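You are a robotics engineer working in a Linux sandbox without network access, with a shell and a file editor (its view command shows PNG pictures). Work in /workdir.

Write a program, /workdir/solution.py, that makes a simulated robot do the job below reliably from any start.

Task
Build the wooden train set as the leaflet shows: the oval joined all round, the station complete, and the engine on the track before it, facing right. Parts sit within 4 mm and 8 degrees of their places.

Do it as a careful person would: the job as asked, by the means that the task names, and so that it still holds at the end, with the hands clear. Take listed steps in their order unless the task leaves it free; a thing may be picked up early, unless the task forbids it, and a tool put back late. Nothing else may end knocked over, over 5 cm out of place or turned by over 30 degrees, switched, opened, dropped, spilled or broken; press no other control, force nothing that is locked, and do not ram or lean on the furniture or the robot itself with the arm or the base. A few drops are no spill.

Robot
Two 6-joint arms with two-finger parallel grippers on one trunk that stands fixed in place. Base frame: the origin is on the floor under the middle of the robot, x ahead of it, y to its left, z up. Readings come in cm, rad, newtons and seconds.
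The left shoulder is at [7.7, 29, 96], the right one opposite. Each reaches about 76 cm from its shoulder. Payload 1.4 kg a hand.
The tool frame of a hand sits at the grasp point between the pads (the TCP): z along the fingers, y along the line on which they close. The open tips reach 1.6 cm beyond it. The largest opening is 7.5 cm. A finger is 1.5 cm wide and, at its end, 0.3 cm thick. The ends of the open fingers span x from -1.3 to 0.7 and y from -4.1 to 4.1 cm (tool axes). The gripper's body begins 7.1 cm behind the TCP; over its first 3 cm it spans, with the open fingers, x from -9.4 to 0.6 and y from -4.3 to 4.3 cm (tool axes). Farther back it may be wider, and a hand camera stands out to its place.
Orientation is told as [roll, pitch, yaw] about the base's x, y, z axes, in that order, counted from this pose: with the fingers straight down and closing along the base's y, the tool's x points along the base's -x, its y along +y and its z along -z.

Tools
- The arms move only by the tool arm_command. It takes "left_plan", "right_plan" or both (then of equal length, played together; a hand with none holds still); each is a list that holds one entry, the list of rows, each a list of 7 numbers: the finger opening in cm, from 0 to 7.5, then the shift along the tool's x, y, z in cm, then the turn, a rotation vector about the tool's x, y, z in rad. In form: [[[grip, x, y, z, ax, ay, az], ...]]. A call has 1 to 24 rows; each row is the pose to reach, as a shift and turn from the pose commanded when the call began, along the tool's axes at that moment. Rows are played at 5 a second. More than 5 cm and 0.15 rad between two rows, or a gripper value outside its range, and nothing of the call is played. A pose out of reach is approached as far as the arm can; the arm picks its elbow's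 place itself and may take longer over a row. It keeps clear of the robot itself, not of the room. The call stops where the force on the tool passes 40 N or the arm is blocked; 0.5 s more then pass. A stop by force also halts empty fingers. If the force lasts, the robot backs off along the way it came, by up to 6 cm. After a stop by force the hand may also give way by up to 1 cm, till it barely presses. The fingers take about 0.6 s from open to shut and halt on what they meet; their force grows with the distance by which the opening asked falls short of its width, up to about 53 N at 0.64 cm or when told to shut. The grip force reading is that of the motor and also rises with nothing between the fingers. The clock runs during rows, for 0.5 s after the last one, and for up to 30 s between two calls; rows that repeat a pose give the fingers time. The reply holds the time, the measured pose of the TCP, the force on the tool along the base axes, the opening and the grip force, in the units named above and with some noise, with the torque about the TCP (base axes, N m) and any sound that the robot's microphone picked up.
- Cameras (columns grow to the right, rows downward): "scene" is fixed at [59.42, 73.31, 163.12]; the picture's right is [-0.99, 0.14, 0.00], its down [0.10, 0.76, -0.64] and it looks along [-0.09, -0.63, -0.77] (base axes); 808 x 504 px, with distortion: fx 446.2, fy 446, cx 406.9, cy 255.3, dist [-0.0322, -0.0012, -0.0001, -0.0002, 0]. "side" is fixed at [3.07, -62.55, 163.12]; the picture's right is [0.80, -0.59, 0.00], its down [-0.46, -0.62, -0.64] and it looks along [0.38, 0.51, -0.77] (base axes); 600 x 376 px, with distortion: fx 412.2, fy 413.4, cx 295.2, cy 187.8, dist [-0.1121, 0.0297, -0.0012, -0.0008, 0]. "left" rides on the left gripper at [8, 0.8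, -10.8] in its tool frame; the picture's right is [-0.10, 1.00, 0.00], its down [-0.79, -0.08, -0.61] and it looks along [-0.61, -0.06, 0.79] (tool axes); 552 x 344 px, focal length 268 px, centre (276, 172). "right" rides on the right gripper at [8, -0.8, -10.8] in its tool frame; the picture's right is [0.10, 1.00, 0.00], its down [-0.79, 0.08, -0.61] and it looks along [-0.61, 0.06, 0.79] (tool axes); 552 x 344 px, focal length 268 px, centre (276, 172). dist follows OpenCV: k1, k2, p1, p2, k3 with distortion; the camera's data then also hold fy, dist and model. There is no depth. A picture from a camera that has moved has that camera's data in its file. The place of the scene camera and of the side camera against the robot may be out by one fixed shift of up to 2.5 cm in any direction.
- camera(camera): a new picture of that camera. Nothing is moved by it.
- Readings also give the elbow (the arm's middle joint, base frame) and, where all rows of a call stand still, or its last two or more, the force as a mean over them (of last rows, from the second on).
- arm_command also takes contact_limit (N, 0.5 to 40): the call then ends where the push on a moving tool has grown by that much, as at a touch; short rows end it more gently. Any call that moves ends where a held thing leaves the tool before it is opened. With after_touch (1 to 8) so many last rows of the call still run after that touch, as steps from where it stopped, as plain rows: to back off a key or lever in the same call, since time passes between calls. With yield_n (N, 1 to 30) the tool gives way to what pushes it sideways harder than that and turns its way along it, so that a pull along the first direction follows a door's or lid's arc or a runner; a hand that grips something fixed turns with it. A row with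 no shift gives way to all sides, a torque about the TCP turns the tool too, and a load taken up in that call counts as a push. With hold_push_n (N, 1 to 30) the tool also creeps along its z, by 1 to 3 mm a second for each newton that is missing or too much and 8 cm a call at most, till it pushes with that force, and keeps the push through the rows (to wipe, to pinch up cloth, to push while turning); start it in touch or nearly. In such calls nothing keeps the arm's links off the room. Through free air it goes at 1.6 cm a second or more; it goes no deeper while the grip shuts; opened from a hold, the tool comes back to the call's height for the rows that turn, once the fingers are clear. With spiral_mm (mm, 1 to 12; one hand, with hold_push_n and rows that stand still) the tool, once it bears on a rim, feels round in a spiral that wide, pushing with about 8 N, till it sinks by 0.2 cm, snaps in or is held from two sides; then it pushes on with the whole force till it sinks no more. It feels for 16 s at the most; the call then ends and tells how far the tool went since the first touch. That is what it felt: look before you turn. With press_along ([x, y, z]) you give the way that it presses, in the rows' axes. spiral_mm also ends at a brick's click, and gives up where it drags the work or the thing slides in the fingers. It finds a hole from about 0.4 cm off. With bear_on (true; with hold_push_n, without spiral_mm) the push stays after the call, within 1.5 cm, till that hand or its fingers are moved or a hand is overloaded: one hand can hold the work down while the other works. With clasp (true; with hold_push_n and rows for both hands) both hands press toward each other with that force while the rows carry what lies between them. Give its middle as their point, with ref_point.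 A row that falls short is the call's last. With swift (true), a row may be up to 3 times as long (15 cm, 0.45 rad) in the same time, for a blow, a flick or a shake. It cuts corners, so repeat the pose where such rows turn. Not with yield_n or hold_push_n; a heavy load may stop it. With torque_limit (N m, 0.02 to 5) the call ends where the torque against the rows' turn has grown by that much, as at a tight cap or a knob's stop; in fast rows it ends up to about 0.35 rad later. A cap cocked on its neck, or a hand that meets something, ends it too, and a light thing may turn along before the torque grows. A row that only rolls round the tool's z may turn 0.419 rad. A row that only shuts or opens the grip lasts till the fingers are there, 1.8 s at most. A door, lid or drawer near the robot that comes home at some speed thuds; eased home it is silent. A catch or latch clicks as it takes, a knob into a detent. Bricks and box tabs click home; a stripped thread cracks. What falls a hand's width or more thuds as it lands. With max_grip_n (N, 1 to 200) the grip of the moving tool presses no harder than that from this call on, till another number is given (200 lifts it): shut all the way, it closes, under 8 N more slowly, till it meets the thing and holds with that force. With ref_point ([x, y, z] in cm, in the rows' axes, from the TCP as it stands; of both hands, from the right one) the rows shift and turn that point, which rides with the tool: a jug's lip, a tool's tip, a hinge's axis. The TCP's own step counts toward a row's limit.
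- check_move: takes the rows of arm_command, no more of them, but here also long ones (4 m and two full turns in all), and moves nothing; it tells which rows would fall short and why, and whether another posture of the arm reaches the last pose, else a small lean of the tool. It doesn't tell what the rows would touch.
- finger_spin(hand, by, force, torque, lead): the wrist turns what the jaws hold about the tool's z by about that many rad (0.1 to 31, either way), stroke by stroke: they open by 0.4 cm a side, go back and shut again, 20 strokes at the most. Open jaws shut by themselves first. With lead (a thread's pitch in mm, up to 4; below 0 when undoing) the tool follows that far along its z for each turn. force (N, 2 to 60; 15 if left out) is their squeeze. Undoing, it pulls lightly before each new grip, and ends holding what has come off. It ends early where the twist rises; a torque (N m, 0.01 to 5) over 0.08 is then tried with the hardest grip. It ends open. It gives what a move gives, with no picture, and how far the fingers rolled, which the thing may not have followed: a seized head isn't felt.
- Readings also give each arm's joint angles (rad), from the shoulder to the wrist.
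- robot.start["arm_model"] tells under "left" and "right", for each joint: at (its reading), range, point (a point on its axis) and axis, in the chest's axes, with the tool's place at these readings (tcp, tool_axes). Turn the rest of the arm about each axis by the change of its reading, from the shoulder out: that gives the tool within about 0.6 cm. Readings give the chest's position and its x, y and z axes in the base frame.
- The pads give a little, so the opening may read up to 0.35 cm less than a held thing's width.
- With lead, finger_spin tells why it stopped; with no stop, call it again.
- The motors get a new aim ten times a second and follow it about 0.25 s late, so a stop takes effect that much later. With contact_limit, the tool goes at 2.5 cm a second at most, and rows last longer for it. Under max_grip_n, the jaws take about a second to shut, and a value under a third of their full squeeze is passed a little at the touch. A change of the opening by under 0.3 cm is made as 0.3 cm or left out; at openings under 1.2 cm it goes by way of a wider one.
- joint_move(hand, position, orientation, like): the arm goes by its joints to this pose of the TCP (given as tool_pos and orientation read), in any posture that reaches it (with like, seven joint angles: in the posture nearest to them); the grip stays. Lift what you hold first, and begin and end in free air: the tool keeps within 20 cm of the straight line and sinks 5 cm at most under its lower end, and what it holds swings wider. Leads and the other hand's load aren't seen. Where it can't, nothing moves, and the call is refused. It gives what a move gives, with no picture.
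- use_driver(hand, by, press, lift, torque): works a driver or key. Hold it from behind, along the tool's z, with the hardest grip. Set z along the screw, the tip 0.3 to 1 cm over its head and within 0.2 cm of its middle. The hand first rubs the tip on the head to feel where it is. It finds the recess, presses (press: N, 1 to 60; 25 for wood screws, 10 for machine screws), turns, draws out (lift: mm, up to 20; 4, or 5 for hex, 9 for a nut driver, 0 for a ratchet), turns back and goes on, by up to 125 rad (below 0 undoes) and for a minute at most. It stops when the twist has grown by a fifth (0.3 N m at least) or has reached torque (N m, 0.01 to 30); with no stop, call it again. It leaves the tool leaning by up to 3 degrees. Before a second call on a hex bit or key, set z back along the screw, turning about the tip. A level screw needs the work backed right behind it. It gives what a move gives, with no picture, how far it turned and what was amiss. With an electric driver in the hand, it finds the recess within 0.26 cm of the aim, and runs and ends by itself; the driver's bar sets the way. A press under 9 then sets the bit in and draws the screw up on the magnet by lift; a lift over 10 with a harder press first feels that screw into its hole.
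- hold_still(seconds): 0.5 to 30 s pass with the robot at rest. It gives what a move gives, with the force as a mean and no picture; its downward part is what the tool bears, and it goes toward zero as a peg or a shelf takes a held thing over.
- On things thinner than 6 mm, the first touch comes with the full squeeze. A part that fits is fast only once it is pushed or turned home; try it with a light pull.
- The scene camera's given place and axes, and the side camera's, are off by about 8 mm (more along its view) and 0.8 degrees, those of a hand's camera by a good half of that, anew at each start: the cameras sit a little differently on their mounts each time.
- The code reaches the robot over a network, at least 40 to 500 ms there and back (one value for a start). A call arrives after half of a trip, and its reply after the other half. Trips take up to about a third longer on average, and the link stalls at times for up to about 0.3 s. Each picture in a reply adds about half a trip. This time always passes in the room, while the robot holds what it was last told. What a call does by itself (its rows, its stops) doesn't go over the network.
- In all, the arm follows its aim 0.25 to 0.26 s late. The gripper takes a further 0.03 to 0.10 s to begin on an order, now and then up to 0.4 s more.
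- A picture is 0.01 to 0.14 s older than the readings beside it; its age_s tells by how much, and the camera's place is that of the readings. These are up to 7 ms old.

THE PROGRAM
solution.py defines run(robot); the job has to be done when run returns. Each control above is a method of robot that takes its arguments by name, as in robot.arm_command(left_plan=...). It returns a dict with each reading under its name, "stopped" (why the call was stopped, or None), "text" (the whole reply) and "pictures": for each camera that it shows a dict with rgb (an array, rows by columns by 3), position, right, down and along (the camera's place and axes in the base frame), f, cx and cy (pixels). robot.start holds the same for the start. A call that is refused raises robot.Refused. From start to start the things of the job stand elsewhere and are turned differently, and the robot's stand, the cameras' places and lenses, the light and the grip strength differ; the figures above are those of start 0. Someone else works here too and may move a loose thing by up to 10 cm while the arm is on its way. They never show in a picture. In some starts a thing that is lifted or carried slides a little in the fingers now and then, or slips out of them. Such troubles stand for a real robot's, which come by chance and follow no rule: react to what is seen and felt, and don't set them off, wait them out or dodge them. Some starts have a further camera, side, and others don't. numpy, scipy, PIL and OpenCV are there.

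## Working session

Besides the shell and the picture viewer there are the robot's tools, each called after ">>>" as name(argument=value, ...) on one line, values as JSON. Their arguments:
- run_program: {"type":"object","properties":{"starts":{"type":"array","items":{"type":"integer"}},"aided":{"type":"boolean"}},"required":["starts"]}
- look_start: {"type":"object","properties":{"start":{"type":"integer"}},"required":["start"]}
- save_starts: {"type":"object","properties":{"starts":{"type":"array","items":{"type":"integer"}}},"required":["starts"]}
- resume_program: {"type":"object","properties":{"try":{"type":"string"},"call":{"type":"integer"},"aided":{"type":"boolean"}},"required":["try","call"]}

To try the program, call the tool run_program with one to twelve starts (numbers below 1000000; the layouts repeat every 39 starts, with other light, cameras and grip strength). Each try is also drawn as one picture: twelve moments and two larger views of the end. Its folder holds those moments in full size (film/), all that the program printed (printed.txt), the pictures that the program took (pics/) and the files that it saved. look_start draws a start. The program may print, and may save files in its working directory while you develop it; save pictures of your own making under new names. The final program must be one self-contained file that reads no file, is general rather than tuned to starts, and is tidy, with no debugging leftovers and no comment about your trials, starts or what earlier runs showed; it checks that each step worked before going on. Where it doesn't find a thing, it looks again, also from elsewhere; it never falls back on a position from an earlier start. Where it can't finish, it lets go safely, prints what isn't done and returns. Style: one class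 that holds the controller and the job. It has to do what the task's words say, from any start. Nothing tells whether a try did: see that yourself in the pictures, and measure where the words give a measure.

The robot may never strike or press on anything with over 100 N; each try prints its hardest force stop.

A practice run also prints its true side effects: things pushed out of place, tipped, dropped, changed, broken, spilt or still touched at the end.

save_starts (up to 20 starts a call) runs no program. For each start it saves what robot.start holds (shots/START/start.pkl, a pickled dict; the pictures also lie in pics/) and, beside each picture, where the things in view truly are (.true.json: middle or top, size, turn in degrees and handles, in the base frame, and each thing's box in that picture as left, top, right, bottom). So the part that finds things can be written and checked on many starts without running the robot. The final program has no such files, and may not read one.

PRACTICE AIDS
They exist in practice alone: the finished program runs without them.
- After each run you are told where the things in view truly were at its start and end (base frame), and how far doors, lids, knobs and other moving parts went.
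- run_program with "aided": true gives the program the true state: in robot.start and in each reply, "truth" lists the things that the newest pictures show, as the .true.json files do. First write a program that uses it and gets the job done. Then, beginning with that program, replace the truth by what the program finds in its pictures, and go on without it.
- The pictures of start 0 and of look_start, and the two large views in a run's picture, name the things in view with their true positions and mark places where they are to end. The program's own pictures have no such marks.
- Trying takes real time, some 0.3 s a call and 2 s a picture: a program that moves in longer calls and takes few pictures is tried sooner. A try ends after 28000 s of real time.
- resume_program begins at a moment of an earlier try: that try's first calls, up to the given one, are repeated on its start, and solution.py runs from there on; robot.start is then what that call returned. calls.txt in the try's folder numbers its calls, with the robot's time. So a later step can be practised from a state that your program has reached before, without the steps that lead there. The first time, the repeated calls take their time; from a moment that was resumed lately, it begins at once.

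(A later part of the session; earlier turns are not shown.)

```bash
cd /workdir && cat src/40_vision*
```

```text
# --------------------------------------------------------------------------------------- pictures

GUESS_SPREAD = variances(0.05, 0.05, 0.15, 1.0, 1.0, 0.5)


def cloth_colour(rgb):
    """The usual colour of the table's green cloth in a picture, or None if it shows too little."""
    pixels = cv2.blur(rgb, (5, 5))[::3, ::3].reshape(-1, 3).astype(np.float32)
    green = (pixels[:, 1] > 1.1 * pixels[:, [0, 2]].max(1)) & (pixels[:, 1] > 25)
    return np.median(pixels[green], 0) if green.mean() > 0.1 else None


def paint_labels(colour):
    """The paint of each pixel of a picture that is balanced on the cloth; -1 for none."""
    red, green, blue = cv2.split(colour + 6)
    warm, cold = np.log(red / green), np.log(blue / green)
    rules = {
        RED: (warm > 0.55) & (cold > -0.25) & (red > 60),
        YELLOW: (warm > 0) & (warm < 0.5) & (cold < -0.74) & (red > 90),
        WOOD: (warm > 0.02) & (warm < 0.55) & (cold < -0.22) & (red > 50),
        BLUE: (cold > 0.05) & (warm < -0.02) & (green > 65),
        WHITE: (abs(warm - 0.04) < 0.16) & (cold > -0.2) & (green > 120),
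        LEAF: (warm < -0.46) & (green > 45),
        CLOTH: (warm < -0.1) & (cold < -0.18) & (green > 30),
        BLACK: green < 70,
    }
    return np.select(list(rules.values()), list(rules), -1).astype(np.int8)


def project(view, points):
    local = (points - view.pose[:3, 3]) @ view.pose[:3, :3]
    return view.focal * local[..., :2] / np.maximum(local[..., 2:], 0.5) + view.centre


def rays(view, pixels):
    """Directions through pixels, scaled to a depth of 1."""
    local = np.c_[(np.atleast_2d(pixels) - view.centre) / view.focal, np.ones(np.size(pixels) // 2)]
    return local @ view.pose[:3, :3].T


def depth(view, points):
    return (points - view.pose[:3, 3]) @ view.pose[:3, 2]


def at_height(view, pixel, height):
    """Where the ray through a pixel comes down to a height."""
    ray, eye = rays(view, pixel)[0], view.pose[:3, 3]
    return eye + ray * (height - eye[2]) / min(ray[2], -0.05)


def lookup(image, pixels, outside):
    """The values of an image at pixels."""
    column, row = np.moveaxis(np.rint(pixels).astype(int), -1, 0)
    inside = (column > 1) & (row > 1) & (column < image.shape[1] - 2) & (row < image.shape[0] - 2)
    return np.where(inside, image[row * inside, column * inside], outside)


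def entry_depths(view, solids, pose, pixels):
    """For each pixel and each solid, the depth at which the ray enters it, or infinity."""
    planes = np.vstack([body.planes for body in solids])
    starts = np.cumsum([0] + [len(body.planes) for body in solids[:-1]])
    eye = carry(inverse(pose), [view.pose[:3, 3]])[0]
    rate = rays(view, pixels) @ pose[:3, :3] @ planes[:, :3].T
    crossing = -(planes[:, :3] @ eye + planes[:, 3]) / np.where(rate == 0, 1e-9, rate)
    enter = np.maximum.reduceat(np.where(rate < 0, crossing, -np.inf), starts, 1)
    leave = np.minimum.reduceat(np.where(rate >= 0, crossing, np.inf), starts, 1)
    return np.where((enter < leave) & (enter > 0), enter, np.inf)


def fill(canvas, pixels, value):
    hull = cv2.convexHull(np.rint(np.clip(pixels, -3000, 3000) * 8).astype(np.int32))
    cv2.fillConvexPoly(canvas, hull, value, shift=3)


def grow(mask, pixels):
    return cv2.dilate(mask.astype(np.uint8), np.ones((2 * pixels + 1,) * 2, np.uint8)) > 0


def cover(view, solids, pose):
    """The mask of the pixels that solids cover."""
    canvas = np.zeros(view.labels.shape, np.uint8)
    for body in solids:
        fill(canvas, project(view, carry(pose, body.points)), 1)
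    return canvas > 0


def outline(view, solids, pose):
    """The edges that solids show where their outlines part one paint from another."""
    found = []
    for index, body in enumerate(solids):
        points = carry(pose, body.points)
        pixels = project(view, points)
        ring = cv2.convexHull(pixels.astype(np.float32), returnPoints=False).ravel()
        ring = np.r_[ring, ring[0]]
        spans = np.diff(pixels[ring], axis=0)
        lengths = np.linalg.norm(spans, axis=1) + 1e-9
        ends = np.cumsum(lengths)
        marks = np.arange(1.0, ends[-1], max(2.0, ends[-1] / 140))
        side = np.searchsorted(ends, marks)
        rest = ((ends[side] - marks) / lengths[side])[:, None]
        found.append(np.c_[rest * points[ring[side]] + (1 - rest) * points[ring[side + 1]],
                           spans[side][:, ::-1] * [1, -1] / lengths[side, None],
                           np.full(len(side), index)])
    found = np.vstack(found)
    points, normals, owners = found[:, :3], found[:, 3:5], found[:, 5].astype(int)
    paints = np.array([body.paint for body in solids])
    if len(solids) > 1:
        pixels, others = project(view, points), owners[:, None] != np.arange(len(solids))
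        before = entry_depths(view, solids, pose, pixels) < depth(view, points)[:, None] - 0.04
        beside = np.isfinite(entry_depths(view, solids, pose, pixels + 1.5 * normals))
        keep = ~(others & (before | beside & (paints == paints[owners, None]))).any(1)
        points, normals, owners = points[keep], normals[keep], owners[keep]
    return points, normals, paints[owners], np.ones(len(points))


def model_edges(view, shape, pose):
    """Points on the edges that a model shows: with normals in the picture, paints and worth."""
    if shape.edges is None:
        return outline(view, shape.solids, pose)
    edges = shape.edges[::1 + int(depth(view, pose[:3, 3]) > 28)]
    points = carry(pose, edges[:, :3])
    tangents = np.cross([0, 0, 1], edges[:, 3:6]) @ pose[:3, :3].T
    pixels = project(view, points)
    normals = (project(view, points + 0.01 * tangents) - pixels)[:, ::-1] * [-1, 1]
    normals /= np.linalg.norm(normals, axis=1, keepdims=True) + 1e-12
    keep = entry_depths(view, shape.solids[-2:], pose, pixels).min(1) > depth(view, points) - 0.25
    return points[keep], normals[keep], edges[keep, 6].astype(int), edges[keep, 7]


def in_sight(view, points, others):
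    """Which points are in the picture and not behind the gripper or others (solids and pose)."""
    pixels, depths = project(view, points), depth(view, points)
    seen = ~lookup(view.hidden, pixels, True) & (depths > 3)
    for solids, pose in others:
        if seen.any():
            seen[seen] = entry_depths(view, solids, pose, pixels[seen]).min(1) > depths[seen] - 0.25
    return seen


def find_edges(view, points, normals, paints, reach):
    """Along each normal, how far off the paint ends in the picture; NaN where it does not. Top
    faces end where their mix falls, other paints at any change of colour."""
    pixels = project(view, points)
    least = PAINT_LEAST[(depth(view, points) < HAND_SHADOW).astype(int), paints]
    steps = np.arange(-np.ceil(reach) - 3, np.ceil(reach) + 3.1, 0.5)
    grid = (pixels[:, None] + steps[:, None] * normals[:, None]).astype(np.float32)
    aside = (0.8 * normals[:, None, ::-1] * [1, -1]).astype(np.float32)
    colours = sum(cv2.remap(view.colour, grid + k * aside, None, cv2.INTER_LINEAR,
                            borderMode=cv2.BORDER_REPLICATE) for k in (-1, 0, 1)) / 3
    level = np.einsum("nsc,nc->ns", colours, PAINT_MIX[paints])
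    change = np.linalg.norm((colours[:, 2:-4] - colours[:, 4:-2]) @ TONES.T, axis=2)
    slope = np.where(np.isin(paints, (WOOD, BLUE, BLACK))[:, None], level[:, 2:-4] - level[:, 4:-2],
                     change)
    before, here, after = slope[:, :-2], slope[:, 1:-1], slope[:, 2:]
    offsets = steps[4:-4]
    peaks = ((here >= before) & (here > after) & (here > 4.5) & (abs(offsets) <= reach)
             & (level[:, 1:-7] > least[:, None]))
    merit = np.where(peaks, np.sqrt(abs(here)) * np.exp(-0.7 * (offsets / reach) ** 2), 0)
    best = np.arange(len(pixels)), merit.argmax(1)
    bend = np.minimum(before[best] - 2 * here[best] + after[best], -1e-6)
    fine = offsets[best[1]] + 0.25 * (before[best] - after[best]) / bend
    return np.where(merit[best] > 0, fine, np.nan)


def edge_motion(view, points, normals, origin):
    """How far edges move along their normals in the picture for unit twists at an origin."""
    pull = np.c_[normals * view.focal, -((project(view, points) - view.centre) * normals).sum(1)]
    pull = pull @ view.pose[:3, :3].T / depth(view, points)[:, None]
    return np.c_[np.cross(points - origin, pull), pull]


def fit_model(view, shape, expected, spread, others=(), start=None, reach=4.0):
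    """Lays a model on the edges in a picture, given its expected pose and that twist's covariance.

    Gives the pose, what the edges alone say about it (information and pull, for twists from the
    expected pose), the share of the edges in sight and the share of those that were found."""
    pose = expected if start is None else start
    prior = np.linalg.inv(block_diag(spread, 0.2 ** 2))
    swell = 0.0
    for reach in np.maximum(reach * np.array([1, 0.8, 0.55, 0.35, 0.2]), 1.6):
        points, normals, paints, worth = model_edges(view, shape, pose)
        seen = in_sight(view, points, others)
        if seen.sum() < 12:
            return None
        sight, worth = worth[seen].sum() / worth.sum(), worth[seen]
        points, normals, paints = points[seen], normals[seen], paints[seen]
        offsets = find_edges(view, points, normals, paints, reach)
        found = np.isfinite(offsets)
        if found.sum() < 8:
            return Record(pose=pose, sight=sight, quality=0.0, matches=0, surprise=0.0)
        motion = np.c_[edge_motion(view, points, normals, pose[:3, 3]), np.ones(len(points))][found]
        here = np.r_[twist_to(pose, expected), 0]
        wanted = offsets[found] + motion @ here
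        twist = np.r_[here[:6], swell]
        for scale in np.maximum(reach * np.array([0.5, 0.3, 0.2, 0.15]), 0.3):
            weights = 1 / (1 + ((wanted - motion @ twist) / scale) ** 2) ** 2 / 0.45 ** 2
            information = motion.T @ (weights[:, None] * motion)
            pull = motion.T @ (weights * wanted)
            twist = np.linalg.solve(information + prior, pull)
        pose, swell = nudge(expected, twist[:6]), twist[6]
    matches = worth[found][abs(wanted - motion @ twist) < 0.7]
    share = information[:6, 6] / (information[6, 6] + prior[6, 6])
    return Record(pose=pose, information=information[:6, :6] - np.outer(share, information[6, :6]),
                  pull=pull[:6] - share * pull[6], sight=sight, matches=len(matches),
                  quality=matches.sum() / worth.sum(),
                  surprise=twist[:6] @ prior[:6, :6] @ twist[:6])


def match_template(view, shape, pose, mask, reach):
    """Slides the key paint of a model over a mask of that paint, by up to reach pixels.

    Gives how well they overlap at best and the pose, at the same height, for that place."""
    bodies = sorted(shape.solids, key=lambda body: -depth(view, carry(pose, body.points)).mean())
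    corners = project(view, carry(pose, shape.points))
    low = np.floor(corners.min(0)).astype(int) - 4
    size = np.ceil(corners.max(0)).astype(int) + 5 - low
    if size.max() > 500:
        return 0.0, pose
    canvas = np.zeros(size[::-1], np.uint8)
    for body in bodies:
        fill(canvas, project(view, carry(pose, body.points)) - low, int(body.paint == shape.key))
    window = np.array([[1, 0, reach - low[0]], [0, 1, reach - low[1]]], np.float32)
    painted, clear = (cv2.warpAffine(image.astype(np.uint8), window, tuple(size + 2 * reach),
                                     flags=cv2.INTER_NEAREST) for image in (mask, ~view.hidden))
    common, around, visible = (
        cv2.matchTemplate(image, template.astype(np.uint8), cv2.TM_CCORR)
        for image, template in ((painted, canvas), (painted, grow(canvas, 3)), (clear, canvas)))
    overlap = common / (0.85 * visible + 0.15 * canvas.sum() + around - common + 1)
    row, column = np.unravel_index(overlap.argmax(), overlap.shape)
    centre = carry(pose, [shape.centre])[0]
    moved = at_height(view, project(view, centre) + [column - reach, row - reach], centre[2])
    return overlap.max(), shift(*moved - centre) @ pose


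def blobs(mask, ground, unknown):
    """The connected patches of a mask that have cloth round a good part of their border."""
    count, index, boxes, centres = cv2.connectedComponentsWithStats(mask.astype(np.uint8))
    for label in range(1, count):
        left, top, width, height, area = boxes[label]
        if area >= 25:
            window = np.s_[max(top - 6, 0):top + height + 6, max(left - 6, 0):left + width + 6]
            patch = index[window] == label
            border = grow(patch, 5) & ~grow(patch, 2) & ~unknown[window]
            if ground[window][border].sum() > 0.3 * border.sum():
                yield Record(centre=centres[label], area=area, size=max(width, height))


def overlap_in_picture(a, b):
    return (a.min(0) < b.max(0)).all() and (b.min(0) < a.max(0)).all()


def guess_poses(view, shape, mask, blob):
    """The few poses on the table in which a model best covers a patch of its paint."""
    place = at_height(view, blob.centre, shape.centre[2])
    size = np.ptp(shape.points, axis=0).max() * view.focal / depth(view, place)
    if (np.linalg.norm(place - view.pose[:3, 3]) > SIGHT or not 0.3 * size < blob.size < 2.5 * size
            or blob.area < 0.04 * size ** 2):
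        return []
    yaws = np.arange(0, 2 * PI / shape.folds if shape.folds < ROUND else 0.1, PI / 12)
    guesses = [match_template(view, shape, flat(*place[:2], yaw) @ shift(*-shape.centre[:2]), mask,
                              int(0.4 * size) + 4) for yaw in yaws]
    overlaps = np.array([overlap for overlap, _ in guesses])
    peaks = (overlaps >= np.roll(overlaps, 1)) & (overlaps >= np.roll(overlaps, -1)) & (overlaps > 0.45)
    return [guesses[index][1] for index in np.argsort(-overlaps) if peaks[index]][:3]


# --------------------------------------------------------------------- charts of the table from above

CELL, CORNER, GRID = 0.25, np.array([-10.0, -90.0]), (480, 720)


def cells(points):
    """The rows and columns of the chart under points."""
    index = np.rint((points[..., :2] - CORNER) / CELL).astype(int)
    return index[..., 0].clip(0, GRID[0] - 1), index[..., 1].clip(0, GRID[1] - 1)


def seen_from_above(view, mask):
    """A mask of a picture, laid on the table."""
    to_world = np.array([[0, CELL, CORNER[0]], [CELL, 0, CORNER[1]], [0, 0, 0]])
    to_world[:, 2] -= view.pose[:3, 3]
    lens = np.array([[view.focal, 0, view.centre[0]], [0, view.focal, view.centre[1]], [0, 0, 1]])
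    chart = cv2.warpPerspective(mask.astype(np.uint8), lens @ view.pose[:3, :3].T @ to_world,
                                GRID[::-1], flags=cv2.INTER_NEAREST | cv2.WARP_INVERSE_MAP)
    near = np.zeros(GRID, np.uint8)
    ahead = view.pose[:3, 3] + 20 * view.pose[:3, 2]
    cv2.circle(near, tuple(map(int, cells(ahead)[::-1])), int(52 / CELL), 1, -1)
    return (chart & near) > 0



def relief(placed):
    """A chart of the heights of some shapes, each given with its pose."""
    bodies = [carry(pose, body.points) for shape, pose in placed for body in shape.solids]
    chart = np.zeros(GRID, np.float32)
    for points in sorted(bodies, key=lambda points: points[:, 2].max()):
        fill(chart, ((points[:, :2] - CORNER) / CELL)[:, ::-1], points[:, 2].max())
    return chart


def widen(chart, margin):
    size = 2 * round(margin / CELL) + 1
    return cv2.dilate(chart, cv2.getStructuringElement(cv2.MORPH_ELLIPSE, (size, size)))


def clearance(chart, poses, points):
    """How far some points in the frame of a pose, or of each of many, stay above a chart."""
    points = carry(poses, points)
    return (points[..., 2] - chart[cells(points)]).min(-1)
```

```bash
cd /workdir && cat src/50_class*
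```

```text
# ---------------------------------------------------------------------------------------- the job

PART_SLOTS = 26
HOVER, SAFE_LEVEL, FINGER_GAP, FETCH, STRAY, BLOCKED = 3.0, 8.5, 1.4, 8.0, 0.24, 8.0
STATES = 60 + 6 * PART_SLOTS
# How far a part may be from where it is expected, if need be: tilt, turn, slide and rise. Only a
# camera that is near can tell the last of these.
SLACKS, NEAR = np.array([(0, 0, 0, 0), (0, 0.1, 0.6, 0), (0.06, 0.1, 0.6, 0.4)]), 30.0
# Where each hand looks from, the first place also being where it waits: x, y, z, yaw and tilt.
LOOKOUTS = ((25, 41, 21, 0, 0), (29, 42, 17, 0.9, 0.1), (42, 34, 16, 0.2, 0.35),
            (40, 17, 16, -0.5, 0.25), (26, 15, 19, -1.2, -0.1), (24, 25, 19, 1.1, 0))


class TrainBuilder:
    """The controller of both arms, its knowledge of the table, and the steps of the leaflet."""

    def __init__(self, robot):
        self.robot = robot
        self.parts = {}
        self.looks = 0
        self.hints = []
        self.glimpses = []
        self.top = self.walls = self.edge = self.site = None
        self.random = np.random.default_rng(0)
        self.occupants = [None] * len(STEPS)
        self.tallies = Counter()
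        self.covariance = np.zeros((STATES, STATES))
        self.arms = []
        for index, (name, side) in enumerate(SIDES.items()):
            rows = np.arange(30 * index, 30 * index + 30)
            self.covariance[rows, rows] = ERROR_SIGMA ** 2
            self.arms.append(Record(name=name, side=side, rows=rows, errors=ERROR_MEAN.copy(),
                                    joints=np.zeros(6), aim=None, opening=FULL_OPENING, width=0.0,
                                    held=None, mount=None, cloth=CLOTH_COLOUR, view=None))

    # ------------------------------------------------------------------------------- the filter

    @staticmethod
    def joint_errors(arm, joints):
        sag = arm.errors[SAG] * joint_loads(arm.side, joints)
        return arm.errors[OFFSETS] + sag + arm.errors[PLAY]

    @staticmethod
    def base(arm):
        shoulder = shift(*SHOULDER * [1, arm.side, 1])
        return nudge(shoulder, arm.errors[BASE]) @ inverse(shoulder)

    def tool(self, arm, joints=None):
        """Where the tool of an arm truly is, now or at other joint readings."""
        joints = arm.joints if joints is None else joints
        return self.base(arm) @ tool_at(arm.side, joints + self.joint_errors(arm, joints))

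    def camera(self, arm, joints=None):
        return self.tool(arm, joints) @ arm.mount @ nudge(np.eye(4), arm.errors[MOUNT])

    def joints_for(self, arm, tool):
        """The joint readings at which the tool is truly at a pose, or at each of many."""
        joints = solve_joints(arm.side, inverse(self.base(arm)) @ tool)
        return joints - self.joint_errors(arm, joints if joints.ndim == 1 else arm.joints)

    def tool_twists(self, arm, origin):
        """How each state of the filter moves a point that rides on the tool."""
        frames = links(arm.side, arm.joints + self.joint_errors(arm, arm.joints))
        joints = twists_about(*joint_axes(arm.side, frames), origin)
        shoulder = shift(*SHOULDER * [1, arm.side, 1])
        twists = np.zeros((6, STATES))
        twists[:, arm.rows[:MOUNT.start]] = np.hstack(
            [joints, joints * joint_loads(arm.side, arm.joints), joints,
             frame_twists(shoulder, origin)])
        return twists

    def mount_twists(self, arm, origin):
        twists = np.zeros((6, STATES))
        twists[:, arm.rows[MOUNT]] = frame_twists(self.camera(arm), origin)
        return twists

    def sight_twists(self, arm, part):
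        """How each state of the filter moves a part against the camera of an arm."""
        origin = part.pose[:3, 3]
        return np.eye(STATES)[part.rows] - self.tool_twists(arm, origin) - self.mount_twists(arm, origin)

    def spread(self, twists):
        return twists @ self.covariance @ twists.T

    def measure(self, twists, noise, information, pull):
        """Takes in a measurement of some twists, given as information and pull."""
        common = self.covariance @ twists.T
        gain = common @ np.linalg.inv(np.eye(len(pull)) + information @ (twists @ common + noise))
        self.covariance -= gain @ information @ common.T
        self.covariance = (self.covariance + self.covariance.T) / 2
        change = gain @ pull
        for arm in self.arms:
            arm.errors += change[arm.rows]
        for part in self.parts.values():
            part.pose = nudge(part.pose, change[part.rows])

    def remap(self, rows, twists):
        """Replaces some states by a linear function of all."""
        self.covariance[rows] = twists @ self.covariance
        self.covariance[:, rows] = self.covariance @ twists.T

    def loosen(self, part, tilt=0.0, yaw=0.0, slide=0.0, rise=0.0):
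        self.covariance[part.rows, part.rows] += np.square([tilt, tilt, yaw, slide, slide, rise])

    def sense(self, arm, reply):
        """Takes in an arm's readings; what the hand holds goes with it."""
        joints = np.delete(reply[arm.name + "_joint angles"], 2)
        arm.width = reply[arm.name + "_width"]
        part, before = arm.held, self.tool(arm)
        if part:
            own = np.eye(STATES)[part.rows]
            self.remap(part.rows, own - self.tool_twists(arm, part.pose[:3, 3]))
        play, kept = arm.rows[PLAY], np.where(abs(joints - arm.joints) < 0.0005, 0.8, 0.0)
        self.remap(play, kept[:, None] * np.eye(STATES)[play])
        self.covariance[play, play] += (1 - kept ** 2) * JOINT_PLAY ** 2
        drift = arm.rows[OFFSETS]
        self.covariance[drift, drift] += OFFSET_DRIFT ** 2 * abs(joints - arm.joints).max()
        arm.errors[PLAY] *= kept
        arm.joints = joints
        if part:
            motion = self.tool(arm) @ inverse(before)
            part.pose = motion @ part.pose
            self.remap(part.rows, block_diag(motion[:3, :3], motion[:3, :3]) @ own
                       + self.tool_twists(arm, part.pose[:3, 3]))
            self.loosen(part, 0.003, 0.002, 0.01, 0.01)

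    def add_part(self, kind, pose):
        free = [slot for slot in range(PART_SLOTS) if slot not in self.parts]
        slot = free[0] if free else min(self.parts, key=lambda key: self.parts[key].sightings)
        shape = MODELS[kind]
        part = Record(kind=kind, shape=shape, pose=pose, slot=slot, seen=-1, missed=-1, sightings=0,
                      rows=np.arange(60 + 6 * slot, 66 + 6 * slot), resting=False, doubts=0,
                      lamps=np.zeros(4))
        self.parts[slot] = part
        self.remap(part.rows, np.zeros((6, STATES)))
        return part

    def forget(self, part):
        if self.known(part):
            del self.parts[part.slot]

    def known(self, part):
        return self.parts.get(part.slot) is part

    def holder(self, part):
        return next((arm for arm in self.arms if arm.held is part), None)

    def rest(self, part, gate=14.0):
        """Takes a part to stand on the table, if that agrees with what is known of it."""
        if self.standing(self.others(part))[cells(carry(part.pose, [part.shape.centre])[0])]:
            return
        upright = flat(*part.pose[:2, 3], yaw_of(part.pose))
        gap = twist_to(upright, part.pose)[[0, 1, 5]]
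        twists = np.eye(STATES)[part.rows[[0, 1, 5]]]
        doubt = self.spread(twists) + variances(0.01, 0.01, 0.08)
        if gap @ np.linalg.solve(doubt, gap) < gate:
            information = np.linalg.inv(variances(0.002, 0.002, 0.01))
            self.measure(twists, 0, information, information @ gap)
            part.resting = True

    # ----------------------------------------------------------------------------------- seeing

    def view_of(self, arm, picture):
        """A hand camera's picture, balanced on the cloth and with the hand itself masked."""
        cloth = cloth_colour(picture["rgb"])
        arm.cloth = arm.cloth if cloth is None else cloth
        colour = cv2.GaussianBlur(picture["rgb"].astype(np.float32), (0, 0), 0.6)
        colour *= CLOTH_COLOUR / arm.cloth
        view = Record(pose=self.camera(arm), focal=picture["f"], colour=colour,
                      centre=np.array([picture["cx"], picture["cy"]]) - 0.5,
                      labels=paint_labels(colour))
        hand = finger_solids(arm.width) + [palm_solid(arm.width)]
        view.hidden = grow(cover(view, hand, self.tool(arm)), 3)
        return view

    def find_mount(self, arm):
        """Finds where a hand's camera sits by the open fingers in its first picture."""
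        start, picture = self.robot.start, self.robot.start["pictures"][arm.name]
        self.sense(arm, start)
        tool, camera = shift(*start[arm.name + "_tool_pos"]), shift(*picture["position"])
        tool[:3, :3] = Rotation.from_euler("xyz", start[arm.name + "_orientation"]).as_matrix()
        camera[:3, :3] = Rotation.from_matrix(
            np.c_[picture["right"], picture["down"], picture["along"]]).as_matrix()
        arm.mount = inverse(tool @ DOWN) @ camera
        view, tool = self.view_of(arm, picture), self.tool(arm)
        view.hidden[:] = np.arange(len(view.hidden))[:, None] > 1.25 * view.centre[1]
        fingers, twists = model(finger_solids(arm.width), BLACK), -self.mount_twists(arm, tool[:3, 3])
        fit = fit_model(view, fingers, tool, self.spread(twists), reach=30)
        fit = fit_model(view, fingers, tool, self.spread(twists), start=fit.pose, reach=6)
        if fit.quality > 0.5:
            self.measure(twists, variances([0.004] * 3, [0.04] * 3), fit.information, fit.pull)

    def look(self, arm, widely=True):
        """Takes a picture with a hand's camera and brings the known parts up to date with it.
        Looking widely also takes in new ones."""
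        picture = self.robot.camera(camera=arm.name)["pictures"][arm.name]
        arm.view = view = self.view_of(arm, picture)
        self.looks += 1
        eye = view.pose[:3, 3]
        for part in sorted(self.parts.values(), key=lambda part: (
                part.shape.edges is None, np.linalg.norm(part.pose[:3, 3] - eye))):
            self.track(arm, view, part)
        if widely or self.missing():
            self.detect(arm, view)
        if self.site is not None:
            self.take_stock()
        return view

    def screens(self, view, shape, pose, part=None):
        """The other parts that may hide some of a shape in a picture."""
        pixels = project(view, carry(pose, shape.points))
        return [(other.shape.solids, other.pose) for other in self.parts.values()
                if other is not part and depth(view, other.pose[:3, 3]) > 3
                and overlap_in_picture(pixels, project(view, carry(other.pose, other.shape.points)))]

    def track(self, arm, view, part):
        """Fits a known part in a picture; it is forgotten if it is plainly gone."""
        view.pose = self.camera(arm)
        shape, centre = part.shape, carry(part.pose, [part.shape.centre])[0]
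        distance, ray = depth(view, centre), centre - view.pose[:3, 3]
        if distance < 4 or np.linalg.norm(ray) > SIGHT or abs(
                (project(view, centre) - view.centre) / view.centre).max() > 1.6:
            return
        others = self.screens(view, shape, part.pose, part)
        sight = in_sight(view, model_edges(view, shape, part.pose)[0], others).mean()
        if sight < (0.45 if distance > 25 else 0.25 if shape.edges is None else 0.15):
            return
        twists, scale = self.sight_twists(arm, part), view.focal / distance
        blur = (1 if shape.edges is not None else 2) / scale
        noise = block_diag(0.1 * blur ** 2 * np.eye(3) / 20,
                           0.08 * blur ** 2 * np.eye(3) + 0.003 ** 2 * np.outer(ray, ray))
        least = 0.7 if shape.edges is not None else 0.6
        overlap = 1.0
        for slack in SLACKS[:3 if distance < NEAR else 2]:
            if slack.any() and sight < 0.35:
                return
            spread = self.spread(twists) + noise + np.diag(np.square(slack)[[0, 0, 1, 2, 2, 3]])
            across = view.pose[:3, :2]
            reach = 2.5 * scale * np.sqrt(np.trace(across.T @ spread[3:, 3:] @ across) / 2)
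            start = part.pose
            if reach > 5 and sight > 0.35:
                overlap, start = match_template(view, shape, part.pose, view.labels == shape.key,
                                                min(int(reach), 60))
            fit = fit_model(view, shape, part.pose, spread, others, start, np.clip(reach, 3, 6))
            if fit and fit.quality > least and fit.matches > 20 and fit.surprise < 30:
                self.loosen(part, *slack)
                part.resting &= not slack[0]
                self.measure(twists, noise, fit.information, fit.pull)
                part.seen, part.quality = self.looks, fit.quality
                part.sightings += 1
                if not part.resting and not self.holder(part):
                    self.rest(part)
                if part.kind == "signal":
                    self.find_lamps(view, part, fit.pose, others)
                return
        part.missed = self.looks
        if sight > 0.6 and overlap < 0.35 and not self.holder(part):
            self.forget(part)

    def find_lamps(self, view, signal, pose, others):
        """Weighs up which face of the signal bears the lamps, and turns its model to suit."""
        faces = pose @ turn(2, np.arange(4) * PI / 2)
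        lamps = carry(faces, [RED_LAMP])[:, 0]
        toward = view.pose[:3, 3] - lamps
        distances = np.linalg.norm(toward, axis=1)
        facing = -(faces[:, :3, 1] * toward).sum(1) / distances
        red = lookup(grow(view.labels == RED, 1), project(view, lamps), False)
        clear = in_sight(view, lamps, others) & (facing > 0.25)
        signal.lamps += clear * np.where(red, 2, -1) * facing * 20 / distances
        if not self.holder(signal):
            face = signal.lamps.argmax()
            signal.pose = signal.pose @ turn(2, face * PI / 2)
            signal.lamps = np.roll(signal.lamps, -face)

    def detect(self, arm, view):
        """Adds the parts that a picture shows on the cloth and that are not yet known."""
        view.pose = self.camera(arm)
        unknown = view.hidden.copy()
        for part in self.parts.values():
            if (part.missed < self.looks or self.holder(part)) and depth(view, part.pose[:3, 3]) > 3:
                unknown |= grow(cover(view, part.shape.solids, part.pose), 2)
        for key in (BLUE, WOOD, RED, YELLOW, LEAF, WHITE):
            mask = ((view.labels == key) & ~unknown).astype(np.uint8)
            mask = cv2.morphologyEx(mask, cv2.MORPH_OPEN, np.ones((2, 2), np.uint8), anchor=(0, 0))
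            if key == WHITE:
                mask = cv2.morphologyEx(mask, cv2.MORPH_TOPHAT, np.ones((27, 27), np.uint8))
            for blob in blobs(mask, view.labels == CLOTH, unknown):
                part = self.identify(arm, view, (view.labels == key) & ~unknown, key, blob)
                if part:
                    view.pose = self.camera(arm)
                    unknown |= grow(cover(view, part.shape.solids, part.pose), 2)
                else:
                    place = at_height(view, blob.centre, 1.5)
                    if blob.area * (depth(view, place) / view.focal) ** 2 > 2:
                        self.hints.append(place)

    def identify(self, arm, view, mask, key, blob):
        """Tries each kind of part of a paint, turned all ways, on a patch of that paint."""
        best = Record(merit=0.0)
        for kind, shape in MODELS.items():
            for pose in guess_poses(view, shape, mask, blob) if shape.key == key else ():
                fit, others = Record(pose=pose), self.screens(view, shape, pose)
                for reach in (8, 5, 3):
                    fit = fit and fit_model(view, shape, pose, GUESS_SPREAD, others, fit.pose, reach)
                if fit and fit.quality > 0.7 and (
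                        fit.sight > 0.55 and fit.matches > 25 or kind == "station" and fit.matches > 120):
                    overlap = match_template(view, shape, fit.pose, mask, 0)[0]
                    if overlap > 0.5 and fit.quality + overlap > best.merit:
                        best = Record(merit=fit.quality + overlap, pose=fit.pose, kind=kind)
        if not best.merit:
            return None
        for other in list(self.parts.values()):
            if np.linalg.norm(other.pose[:3, 3] - best.pose[:3, 3]) < 3.5:
                kinds = (best.kind, other.kind)
                if kinds == ("straight", "station") or other.shape.key == key and self.holder(other):
                    return None
                if kinds == ("station", "straight") or other.shape.key == key and other.seen < self.looks:
                    self.forget(other)
        part = self.add_part(best.kind, best.pose)
        if part.shape.folds == ROUND:
            x, y = best.pose[:2, 3]
            part.pose = part.pose @ turn(2, np.arctan2(y - np.sign(y) * SHOULDER[1], x - SHOULDER[0]))
        self.remap(part.rows, self.tool_twists(arm, best.pose[:3, 3]))
        self.loosen(part, 0.05, 0.1, 0.5, 0.5)
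        if depth(view, best.pose[:3, 3]) > NEAR:
            self.rest(part, np.inf)
        self.track(arm, view, part)
        if part.seen < self.looks:
            self.forget(part)
            return None
        return part

    # ----------------------------------------------------------------------------------- moving

    def play(self, arm, aims, pace=1.0):
        """Commands an arm through some joint angles, in rows as long as they may be."""
        rows = [arm.aim]
        for aim in aims:
            tools = tool_at(arm.side, np.linspace(rows[-1], aim, 11))
            steps = inverse(tools[:-1]) @ tools[1:]
            length = max(np.linalg.norm(steps[:, :3, 3], axis=1).max() / 4.5,
                         Rotation.from_matrix(steps[:, :3, :3]).magnitude().max() / 0.135)
            rows += list(np.linspace(rows[-1], aim, int(10 * length / pace) + 2)[1:])
        for first in range(1, len(rows), 20):
            batch = np.array(rows[first:first + 20])
            steps = inverse(tool_at(arm.side, arm.aim)) @ tool_at(arm.side, batch)
            plan = np.c_[np.full(len(batch), arm.opening), steps[:, :3, 3],
                         Rotation.from_matrix(steps[:, :3, :3]).as_rotvec()]
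            reply = self.robot.arm_command(**{arm.name + "_plan": [plan.tolist()]})
            self.sense(arm, reply)
            arm.aim = batch[-1]
            if reply["stopped"] or abs(arm.aim - arm.joints).max() > 0.15:
                arm.aim = arm.joints
                raise RuntimeError(f"the {arm.name} arm was stopped: {reply['stopped']}")

    def follow(self, arm, path, pace=1.0):
        """Moves an arm through joint readings; the commands lead them by the joints' friction."""
        changes = np.diff([arm.joints] + list(path), axis=0)
        aims = list(path + DEAD_BAND * np.tanh(changes / 0.0035))
        self.play(arm, aims + aims[-1:] * (3 if aims[-1][2] < BENT_ELBOW else 0), pace)

    def jump(self, arm, joints):
        """Sends an arm through free air to joint angles, after which its command is known."""
        tool = tool_at(arm.side, joints)
        self.sense(arm, self.robot.joint_move(
            hand=arm.name, position=(tool[:3, 3] + [0, 0, TABLE_HEIGHT]).tolist(),
            orientation=Rotation.from_matrix((tool @ DOWN)[:3, :3]).as_euler("xyz").tolist(),
            like=np.insert(joints, 2, 0).tolist()))
        arm.aim = joints

    def grip(self, arm, opening):
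        arm.opening = opening
        self.play(arm, [arm.aim] * 2)

    @staticmethod
    def lookout(arm, index):
        x, y, z, yaw, tilt = LOOKOUTS[index]
        tool = shift(x, arm.side * y, z) @ turn(2, arm.side * yaw) @ turn(1, -tilt) @ DOWN
        return solve_joints(arm.side, tool)

    def survey(self):
        for arm in self.arms:
            self.find_mount(arm)
            self.jump(arm, self.lookout(arm, 0))
        for arm in self.arms:
            self.grip(arm, 0.0)
            for index in (5, 4, 3, 2, 1, 0):
                self.follow(arm, [self.lookout(arm, index)])
                self.glimpse(arm)

    def glimpse(self, arm):
        """Looks, and keeps the cloth in the picture for the chart of the table."""
        view = self.look(arm)
        self.glimpses.append(Record(arm=arm, joints=arm.joints, focal=view.focal, centre=view.centre,
                                    cloth=~grow((view.labels != CLOTH) | view.hidden, 1)))

    def chart_table(self):
        """Charts the open table top, the frame of its near edge, and what stands round it."""
        cloth = relief((part.shape, part.pose) for part in self.parts.values()) > 0
        for glimpse in self.glimpses:
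            glimpse.pose = self.camera(glimpse.arm, glimpse.joints)
            cloth |= seen_from_above(glimpse, glimpse.cloth)
        cloth = grow(~grow(~cloth, 3), 3)
        self.top = ~grow(~grow(cloth, 24), 24)
        places = np.stack(np.indices(GRID), -1) * CELL + CORNER
        yaws = np.radians(np.arange(-35, 35, 0.5))
        frames = turn(2, yaws)[:, :2, :2]
        bounds = np.percentile(places[::4, ::4][self.top[::4, ::4]] @ frames, (1, 99), axis=1)
        best = ((bounds[1] - bounds[0]) @ [1, 0.5]).argmin()
        ahead, aside = np.moveaxis(places @ frames[best], -1, 0)
        near, right, left = bounds[0, best, 0], bounds[0, best, 1], bounds[1, best, 1]
        self.edge = flat(near / np.cos(yaws[best]), 0, yaws[best])
        walls = ~self.top & (ahead > near + 25) & (aside > right + 3) & (aside < left - 3)
        self.walls = np.select([walls | (aside < right - 7), places[..., 0] < SHELF[0]],
                               [40, SHELF[1]], 0).astype(np.float32)
```

```bash
cd /workdir && sed -n 1,320p src/60_work*
```

```text
    def inspect(self, point, facing=(0, 0, 1)):
        """Has the better placed free hand look at a point that faces some way. It does so from a
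        new side each time."""
        best = Record(cost=np.inf)
        for arm in [arm for arm in self.arms if not arm.held]:
            x, y, z, yaw, tilt = self.random.uniform((-32, -28, 12, -1.7, -0.2),
                                                     (12, 28, 20, 1.7, 0.7), (1500, 5)).T
            x, y = x + point[0], y + point[1]
            tools = (shift(x, y, z) @ turn(2, yaw + np.arctan2(y - arm.side * SHOULDER[1], x))
                     @ turn(1, -tilt) @ DOWN)
            cameras = tools @ inverse(self.tool(arm)) @ self.camera(arm)
            local = carry(inverse(cameras), [point])[:, 0]
            pixels = arm.view.focal * local[:, :2] / np.maximum(local[:, 2:], 1) + arm.view.centre
            hidden = grow(np.pad(arm.view.hidden[1:-1, 1:-1], 1, constant_values=True), 45)
            costs = (2 * np.linalg.norm(local, axis=1) - (cameras[:, :3, 3] - point) @ facing
                     + 0.3 * np.maximum(0, -arm.side * y))
            able = (joint_room(self.joints_for(arm, tools)) > 0.15) & ~lookup(hidden, pixels, True)
            able[able] = clearance(widen(self.walls, 3), tools[able], hand_points(arm.width)) > 0
            costs[~able] = np.inf
            if costs.min() < best.cost:
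                best = Record(cost=costs.min(), arm=arm, tool=tools[costs.argmin()])
        if best.cost < np.inf:
            self.travel(best.arm, best.tool)
            self.look(best.arm)

    def find_front(self, signal):
        """Looks at the faces of the signal till it is plain which of them bears the lamps."""
        tried = np.zeros((0, 3))
        while len(tried) < 4 and signal.lamps.max() < 1 and np.sort(signal.lamps)[-2] > -1:
            normals = -(signal.pose @ turn(2, np.arange(4) * PI / 2))[:, :3, 1]
            merits = -abs(signal.lamps) - normals[:, 0] - 3 * (normals @ tried.T > 0.7).sum(1)
            tried = np.vstack([tried, normals[merits.argmax()]])
            self.inspect(carry(signal.pose, [RED_LAMP])[0], 1.6 * tried[-1])
            self.say("lamps", signal.lamps)  # dev

    def missing(self):
        kinds = [part.kind for part in self.parts.values()]
        return [kind for kind, shape in MODELS.items() if kinds.count(kind) < shape.count]

    def search(self):
        """Looks for missing parts: first where something showed, then all over the table."""
        top = ~grow(~self.top, 10)
        grid = [np.array([x, y, 0.0]) for x in (28, 48, 66) for y in range(-54, 55, 18)]
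        visited = []
        while self.missing():
            explained = widen(self.standing(), 2) > 0
            hints = [hint for hint in self.hints[::-1] if not explained[cells(hint)]]
            points = [point for point in hints + grid if top[cells(point)]
                      and all(np.linalg.norm(point - other) > 7 for other in visited)]
            if not points:
                break
            visited.append(points[0])
            self.say("search", self.missing(), points[0])  # dev
            self.inspect(points[0])
        self.hints.clear()

    # ------------------------------------------------------------------------- room to move in

    def standing(self, parts=None):
        """A chart of the heights of some parts, or of all that are not in a hand."""
        if parts is None:
            parts = [part for part in self.parts.values() if not self.holder(part)]
        return relief((part.shape, part.pose) for part in parts)

    def others(self, part):
        return [other for other in self.parts.values() if other is not part]

    def obstacles(self, part):
        """Charts of what to keep off when moving a part, each with the price of not doing so."""
        loose = {other.slot for other in self.loose()}
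        movable = self.standing([other for other in self.others(part) if other.slot in loose])
        fixed = self.standing([other for other in self.others(part) if other.slot not in loose])
        fixed = np.maximum(fixed, widen(self.walls, 0.5))
        everything = np.maximum(fixed, movable)
        return [(widen(fixed, 0.25), np.inf), (widen(movable, 0.5), BLOCKED),
                (widen(everything, 0.75), 1.0), (widen(everything, 1.5), 0.4)]

    def tool_costs(self, arm, tools, opening, obstacles, costs):
        """Adds to costs how awkward it is for a hand to come down to each of some poses."""
        costs = costs + np.zeros(tools.shape[:-2])
        for height in (0, HOVER):
            able = np.isfinite(costs)
            joints = self.joints_for(arm, shift(z=height) @ tools[able])
            room, stretch = joint_room(joints), np.maximum(BENT_ELBOW - joints[:, 2], 0)
            costs[able] += np.where(room > 0.05, 0.06 / np.maximum(room, 0.05) + 2 * stretch, np.inf)
        able = np.isfinite(costs)
        points = carry(tools[able], hand_points(opening))
        under = cells(points)
        for chart, price in obstacles:
            costs[able] += np.where((points[..., 2] < chart[under]).any(-1), price, 0)
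        return costs

    def grip_costs(self, arm, shape, grips, poses, obstacles, costs):
        """The same for each pose of a part and each grip on it."""
        return self.tool_costs(arm, poses[:, None] @ grips, shape.width + FINGER_GAP, obstacles, costs)

    def plan(self, part, goals, obstacles, extra=0.0):
        """The easiest way to take a part straight to one of some poses, each with an extra cost."""
        shape, best = part.shape, Record(cost=np.inf, part=part)
        for arm in [self.holder(part)] if self.holder(part) else self.arms:
            if arm.held:
                grips, costs = (inverse(part.pose) @ self.tool(arm))[None], 0.0
            else:
                grips = shape.grips
                costs = self.grip_costs(arm, shape, grips, part.pose[None], obstacles,
                                        shape.grip_costs)
            costs = self.grip_costs(arm, shape, grips, goals, obstacles,
                                    costs + np.reshape(extra, (-1, 1)))
            goal, grip = np.unravel_index(costs.argmin(), costs.shape)
            if costs[goal, grip] < best.cost:
                best = Record(cost=costs[goal, grip], part=part, arm=arm, goal=goals[goal],
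                              grip=grips[grip])
        return best

    def plan_stopover(self, part, goals, obstacles, aside):
        """The best way to a free spot from which a part can go on to one of some poses. A part
        that is put aside stays clear of the oval."""
        shape = part.shape
        x, y, yaw = self.random.uniform((20, -55, -PI), (66, 55, PI), (4000, 3)).T
        near = carry(part.pose, [shape.centre])[0, :2, None]
        x[:48], y[:48] = near
        x[48:200], y[48:200] = near + self.random.normal(0, 6, (2, 152))
        spots = flat(x, y, yaw) @ shift(*-shape.centre[:2])
        taken = np.max([widen(self.standing(self.others(part)), 2.25), widen(self.walls, 6),
                        grow(~self.top, 10)], axis=0)
        oval = widen(relief((step.shape, self.site @ step.pose) for step in OVAL), 3.5)
        spots = spots[clearance(taken, spots, shape.sole) >= 0][:400]
        inside = clearance(oval, spots, shape.sole) < 0
        onward = np.full(len(spots), 12.0)
        for arm in self.arms:
            costs = self.grip_costs(arm, shape, shape.grips, goals, obstacles, shape.grip_costs).min(0)
            easy = np.argsort(costs)[:24]
            costs = self.grip_costs(arm, shape, shape.grips[easy], spots, obstacles, costs[easy])
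            onward = np.minimum(onward, costs.min(1))
        ways = np.linalg.norm(spots[:, :3, 3] - part.pose[:3, 3], axis=1)
        extra = onward + np.where(inside, np.inf if aside else 0.3, 0) + 0.02 * ways
        return self.plan(part, spots, obstacles, extra) if len(spots) else Record(cost=np.inf)

    def blocker(self, part, tools, opening):
        """Another loose part that is in the way of a hand at some poses, if there is one."""
        return next((other for other in self.loose() if other is not part and clearance(
            widen(self.standing([other]), 0.5), tools, hand_points(opening)).min() < 0), None)

    def plan_blocker(self, plan):
        poses = [plan.goal] if plan.arm.held else [plan.goal, plan.part.pose]
        return self.blocker(plan.part, np.array(poses) @ plan.grip, plan.part.shape.width + FINGER_GAP)

    def squatters(self, shape, poses, margin):
        """The loose parts that lie within a margin of where a shape is to go."""
        room = widen(relief((shape, pose) for pose in poses), margin) > 0
        return [part for part in self.loose()
                if not self.holder(part) and (room & (self.standing([part]) > 0)).any()]

    def reachable(self, arm, tools):
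        """Joint readings for poses of the tool, or as near to them as the arm gets."""
        return np.clip(self.joints_for(arm, tools), JOINT_LOW + 0.02, JOINT_HIGH - 0.02)

    def straight_path(self, arm, start, goal):
        twist = twist_to(goal, start)
        count = int(max(np.linalg.norm(twist[3:]) / 2.5, np.linalg.norm(twist[:3]) / 0.12)) + 1
        return list(self.reachable(arm, np.array(
            [nudge(start, share * twist) for share in np.arange(1, count + 1) / count])))

    def glide(self, arm, tool, pace=1.0):
        self.follow(arm, self.straight_path(arm, self.tool(arm), tool), pace)

    def travel(self, arm, goal):
        """Takes a hand up, over whatever is in the way and down to a pose. A load stays low."""
        if not np.allclose(goal, self.tool(arm, self.lookout(arm, 0))):
            self.park(self.arms[arm is self.arms[0]])
        start, points = self.tool(arm), hand_points(arm.width)
        if arm.held:
            points = np.vstack([points, carry(inverse(start) @ arm.held.pose, arm.held.shape.sole)])
        chart = widen(np.maximum(self.standing() + 1.5, self.walls), 2.0)
        best = Record(cost=np.inf)
        for level, inward in product((3.5, 5.5, 9, 11.5, 15)[0 if arm.held else 2:], (0, 7, 14)):
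            ends = [shift(z=max(0, level - carry(tool, points)[:, 2].min())) @ tool
                    for tool in (start, goal)]
            pulls = [SHOULDER[:2] * [1, arm.side] - tool[:2, 3] for tool in ends]
            near = [shift(*pull * np.clip(np.linalg.norm(pull) - 28, 0, inward) / np.linalg.norm(pull))
                    @ tool for pull, tool in zip(pulls, ends)]
            way = self.reachable(arm, np.array([ends[0], *near, ends[1]]))
            joints = np.vstack([np.linspace(way[i], way[i + 1], count)
                                for i, count in enumerate((5, 30, 5))])
            tools = self.base(arm) @ tool_at(arm.side, joints + self.joint_errors(arm, arm.joints))
            cost = (clearance(chart, tools, points) < 0).sum() + 0.02 * (level + inward)
            if cost < best.cost:
                best = Record(cost=cost, ends=ends, way=list(way[1:] if inward else way[3:]))
        self.say("travel hits", best.cost) if best.cost > 1 else None  # dev
        self.follow(arm, self.straight_path(arm, start, best.ends[0]) + best.way
                    + self.straight_path(arm, best.ends[1], goal))

    def park(self, arm):
        home = self.lookout(arm, 0)
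        if abs(arm.joints - home).max() > 0.1:
            self.travel(arm, self.tool(arm, home))

    # ------------------------------------------------------------------------ taking and setting

    def sight(self, arm, part, widely=False):
        """Looks, and fails unless the picture shows a part."""
        self.look(arm, widely)
        if part.seen < self.looks:
            if not arm.held:
                self.forget(part)
            raise RuntimeError(f"the {part.kind} is not where it was expected")

    def confirm(self, part, planned):
        """Fails if a part has turned out to be far from the pose that a plan was made for."""
        change = twist_to(part.pose, planned)
        if not self.known(part) or np.linalg.norm(change[3:]) > 2 or np.linalg.norm(change[:3]) > 0.3:
            raise RuntimeError(f"the {part.kind} is not where it was expected")

    def holding_at(self, arm, pose):
        """The pose of the tool that brings the part it holds to a pose."""
        return pose @ inverse(arm.held.pose) @ self.tool(arm)

    def pick(self, arm, part, grip):
        """Closes the fingers on a part, looking on the way down."""
        shape, planned = part.shape, part.pose.copy()
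        arm.opening = shape.width + FINGER_GAP
        top = carry(part.pose, shape.points)[:, 2].max()
        tips = carry(part.pose @ grip, [[0, 0, TIP]])[0, 2]
        self.travel(arm, shift(z=max(SAFE_LEVEL, top + 2.5) - tips) @ part.pose @ grip)
        self.look(arm)
        self.confirm(part, planned)
        self.glide(arm, shift(z=top + 0.8 - tips) @ part.pose @ grip)
        self.sight(arm, part)
        self.confirm(part, planned)
        for height in (top + 0.3 - tips, 0.0):
            goal = shift(z=height) @ part.pose @ grip
            for _ in range(3):
                if np.linalg.norm(twist_to(goal, self.tool(arm))[3:]) > 0.17:
                    self.glide(arm, goal)
            off = twist_to(goal, self.tool(arm))
            if abs(off[3:] @ goal[:3, 1]) > 0.35 or np.linalg.norm(off[3:]) > 0.8:
                raise RuntimeError(f"the fingers do not get round the {part.kind}")
        self.note("grip", arm, part, self.tool(arm) @ inverse(grip))  # dev
        self.grip(arm, 0.0)
        if abs(arm.width - shape.width + 0.1) > 0.5:
            raise RuntimeError(f"the fingers did not close on the {part.kind} as they should")
        self.clamp(arm, part, grip)

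    def clamp(self, arm, part, grip):
        """Takes in that the fingers have centred a part and turned it square to them."""
        tool = self.tool(arm)
        self.loosen(part, 0.02, 0.1, 0.2, 0.02)
        select = block_diag(tool[:3, [0, 2]].T, tool[:3, 1])
        own = frame_twists(shift(*part.pose[:3, 3]), tool[:3, 3]) @ np.eye(STATES)[part.rows]
        gap = select @ twist_to(tool, part.pose @ grip)
        information = np.linalg.inv(variances(0.015, 0.025, 0.06))
        self.measure(select @ (own - self.tool_twists(arm, tool[:3, 3])), 0, information,
                     information @ gap)
        arm.held, part.resting = part, False

    def take(self, plan):
        """Gets the part of a plan into the hand and clear of the table."""
        if not plan.arm.held:
            self.pick(plan.arm, plan.part, plan.grip)
            self.glide(plan.arm, shift(z=HOVER) @ self.tool(plan.arm), 0.4)
            self.sight(plan.arm, plan.part)
            self.note("lifted", plan.arm, plan.part, self.tool(plan.arm) @ inverse(plan.grip))  # dev

    def release(self, arm, height):
        """Lets the held part sink to a height: opens the fingers a little and takes them up."""
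        part, arm.held = arm.held, None
        self.grip(arm, min(arm.width + 1.1, FULL_OPENING))
        top = carry(part.pose, part.shape.points)[:, 2].max()
        tips = carry(self.tool(arm), [[0, 0, TIP]])[0, 2]
        part.pose = shift(z=height - part.pose[2, 3]) @ part.pose
        self.loosen(part, 0.02, 0.02, 0.08, 0.15)
        self.jostle(part)
        self.glide(arm, shift(z=top + 1.5 - tips) @ self.tool(arm), 0.4)
        self.look(arm)

    def jostle(self, part):
        """Allows for a part having pushed its neighbours a little."""
        for other in self.others(part):
            if np.linalg.norm(other.pose[:3, 3] - part.pose[:3, 3]) < 20:
                self.loosen(other, 0, 0.003 if other.kind == "station" else 0.006, 0.04)

    def set_down(self, plan):
        """Carries out a plan that ends with its part standing on the table."""
        arm, part = plan.arm, plan.part
        self.take(plan)
        self.travel(arm, self.holding_at(arm, shift(z=2.0) @ plan.goal))
        self.look(arm)
        if self.squatters(part.shape, [plan.goal], 0.5):
            raise RuntimeError(f"the spot for the {part.kind} is taken")
        for _ in range(3):
            self.glide(arm, self.holding_at(arm, shift(z=-0.05) @ plan.goal), 0.3)
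            if carry(part.pose, part.shape.sole)[:, 2].min() < 0.1:
                break
        self.note("down", arm, part, plan.goal)  # dev
        self.release(arm, 0.0)

    def insert(self, arm, step):
        """Steers the held part into the mouth of its seat. Where it lands on the rim, it is lifted
        again and set on anew."""
        part, lead = arm.held, np.zeros(2)

        def seat():
            return nearest_alike(part.shape, self.seat(step), part.pose)

        def over(height):
            return self.holding_at(arm, shift(*lead, max(step.entry + height, -0.15)) @ seat())

        self.glide(arm, over(0.6))
        self.sight(arm, part)
        for _ in range(12):
            self.note("hover", arm, part, seat())  # dev
            tools = np.array([over(height) for height in (0.35, 0.2, -0.1, -0.4, -0.65)])
            self.follow(arm, self.reachable(arm, tools), 0.2)
            self.jostle(part)
            self.sight(arm, part)
            if misfit(part.shape, part.pose, seat()).height < max(step.entry - 0.3, step.entry / 2):
                self.note("home", arm, part, seat())  # dev
                return
            lead = np.clip(lead + 0.4 * (seat() - part.pose)[:2, 3], -0.25, 0.25)
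```

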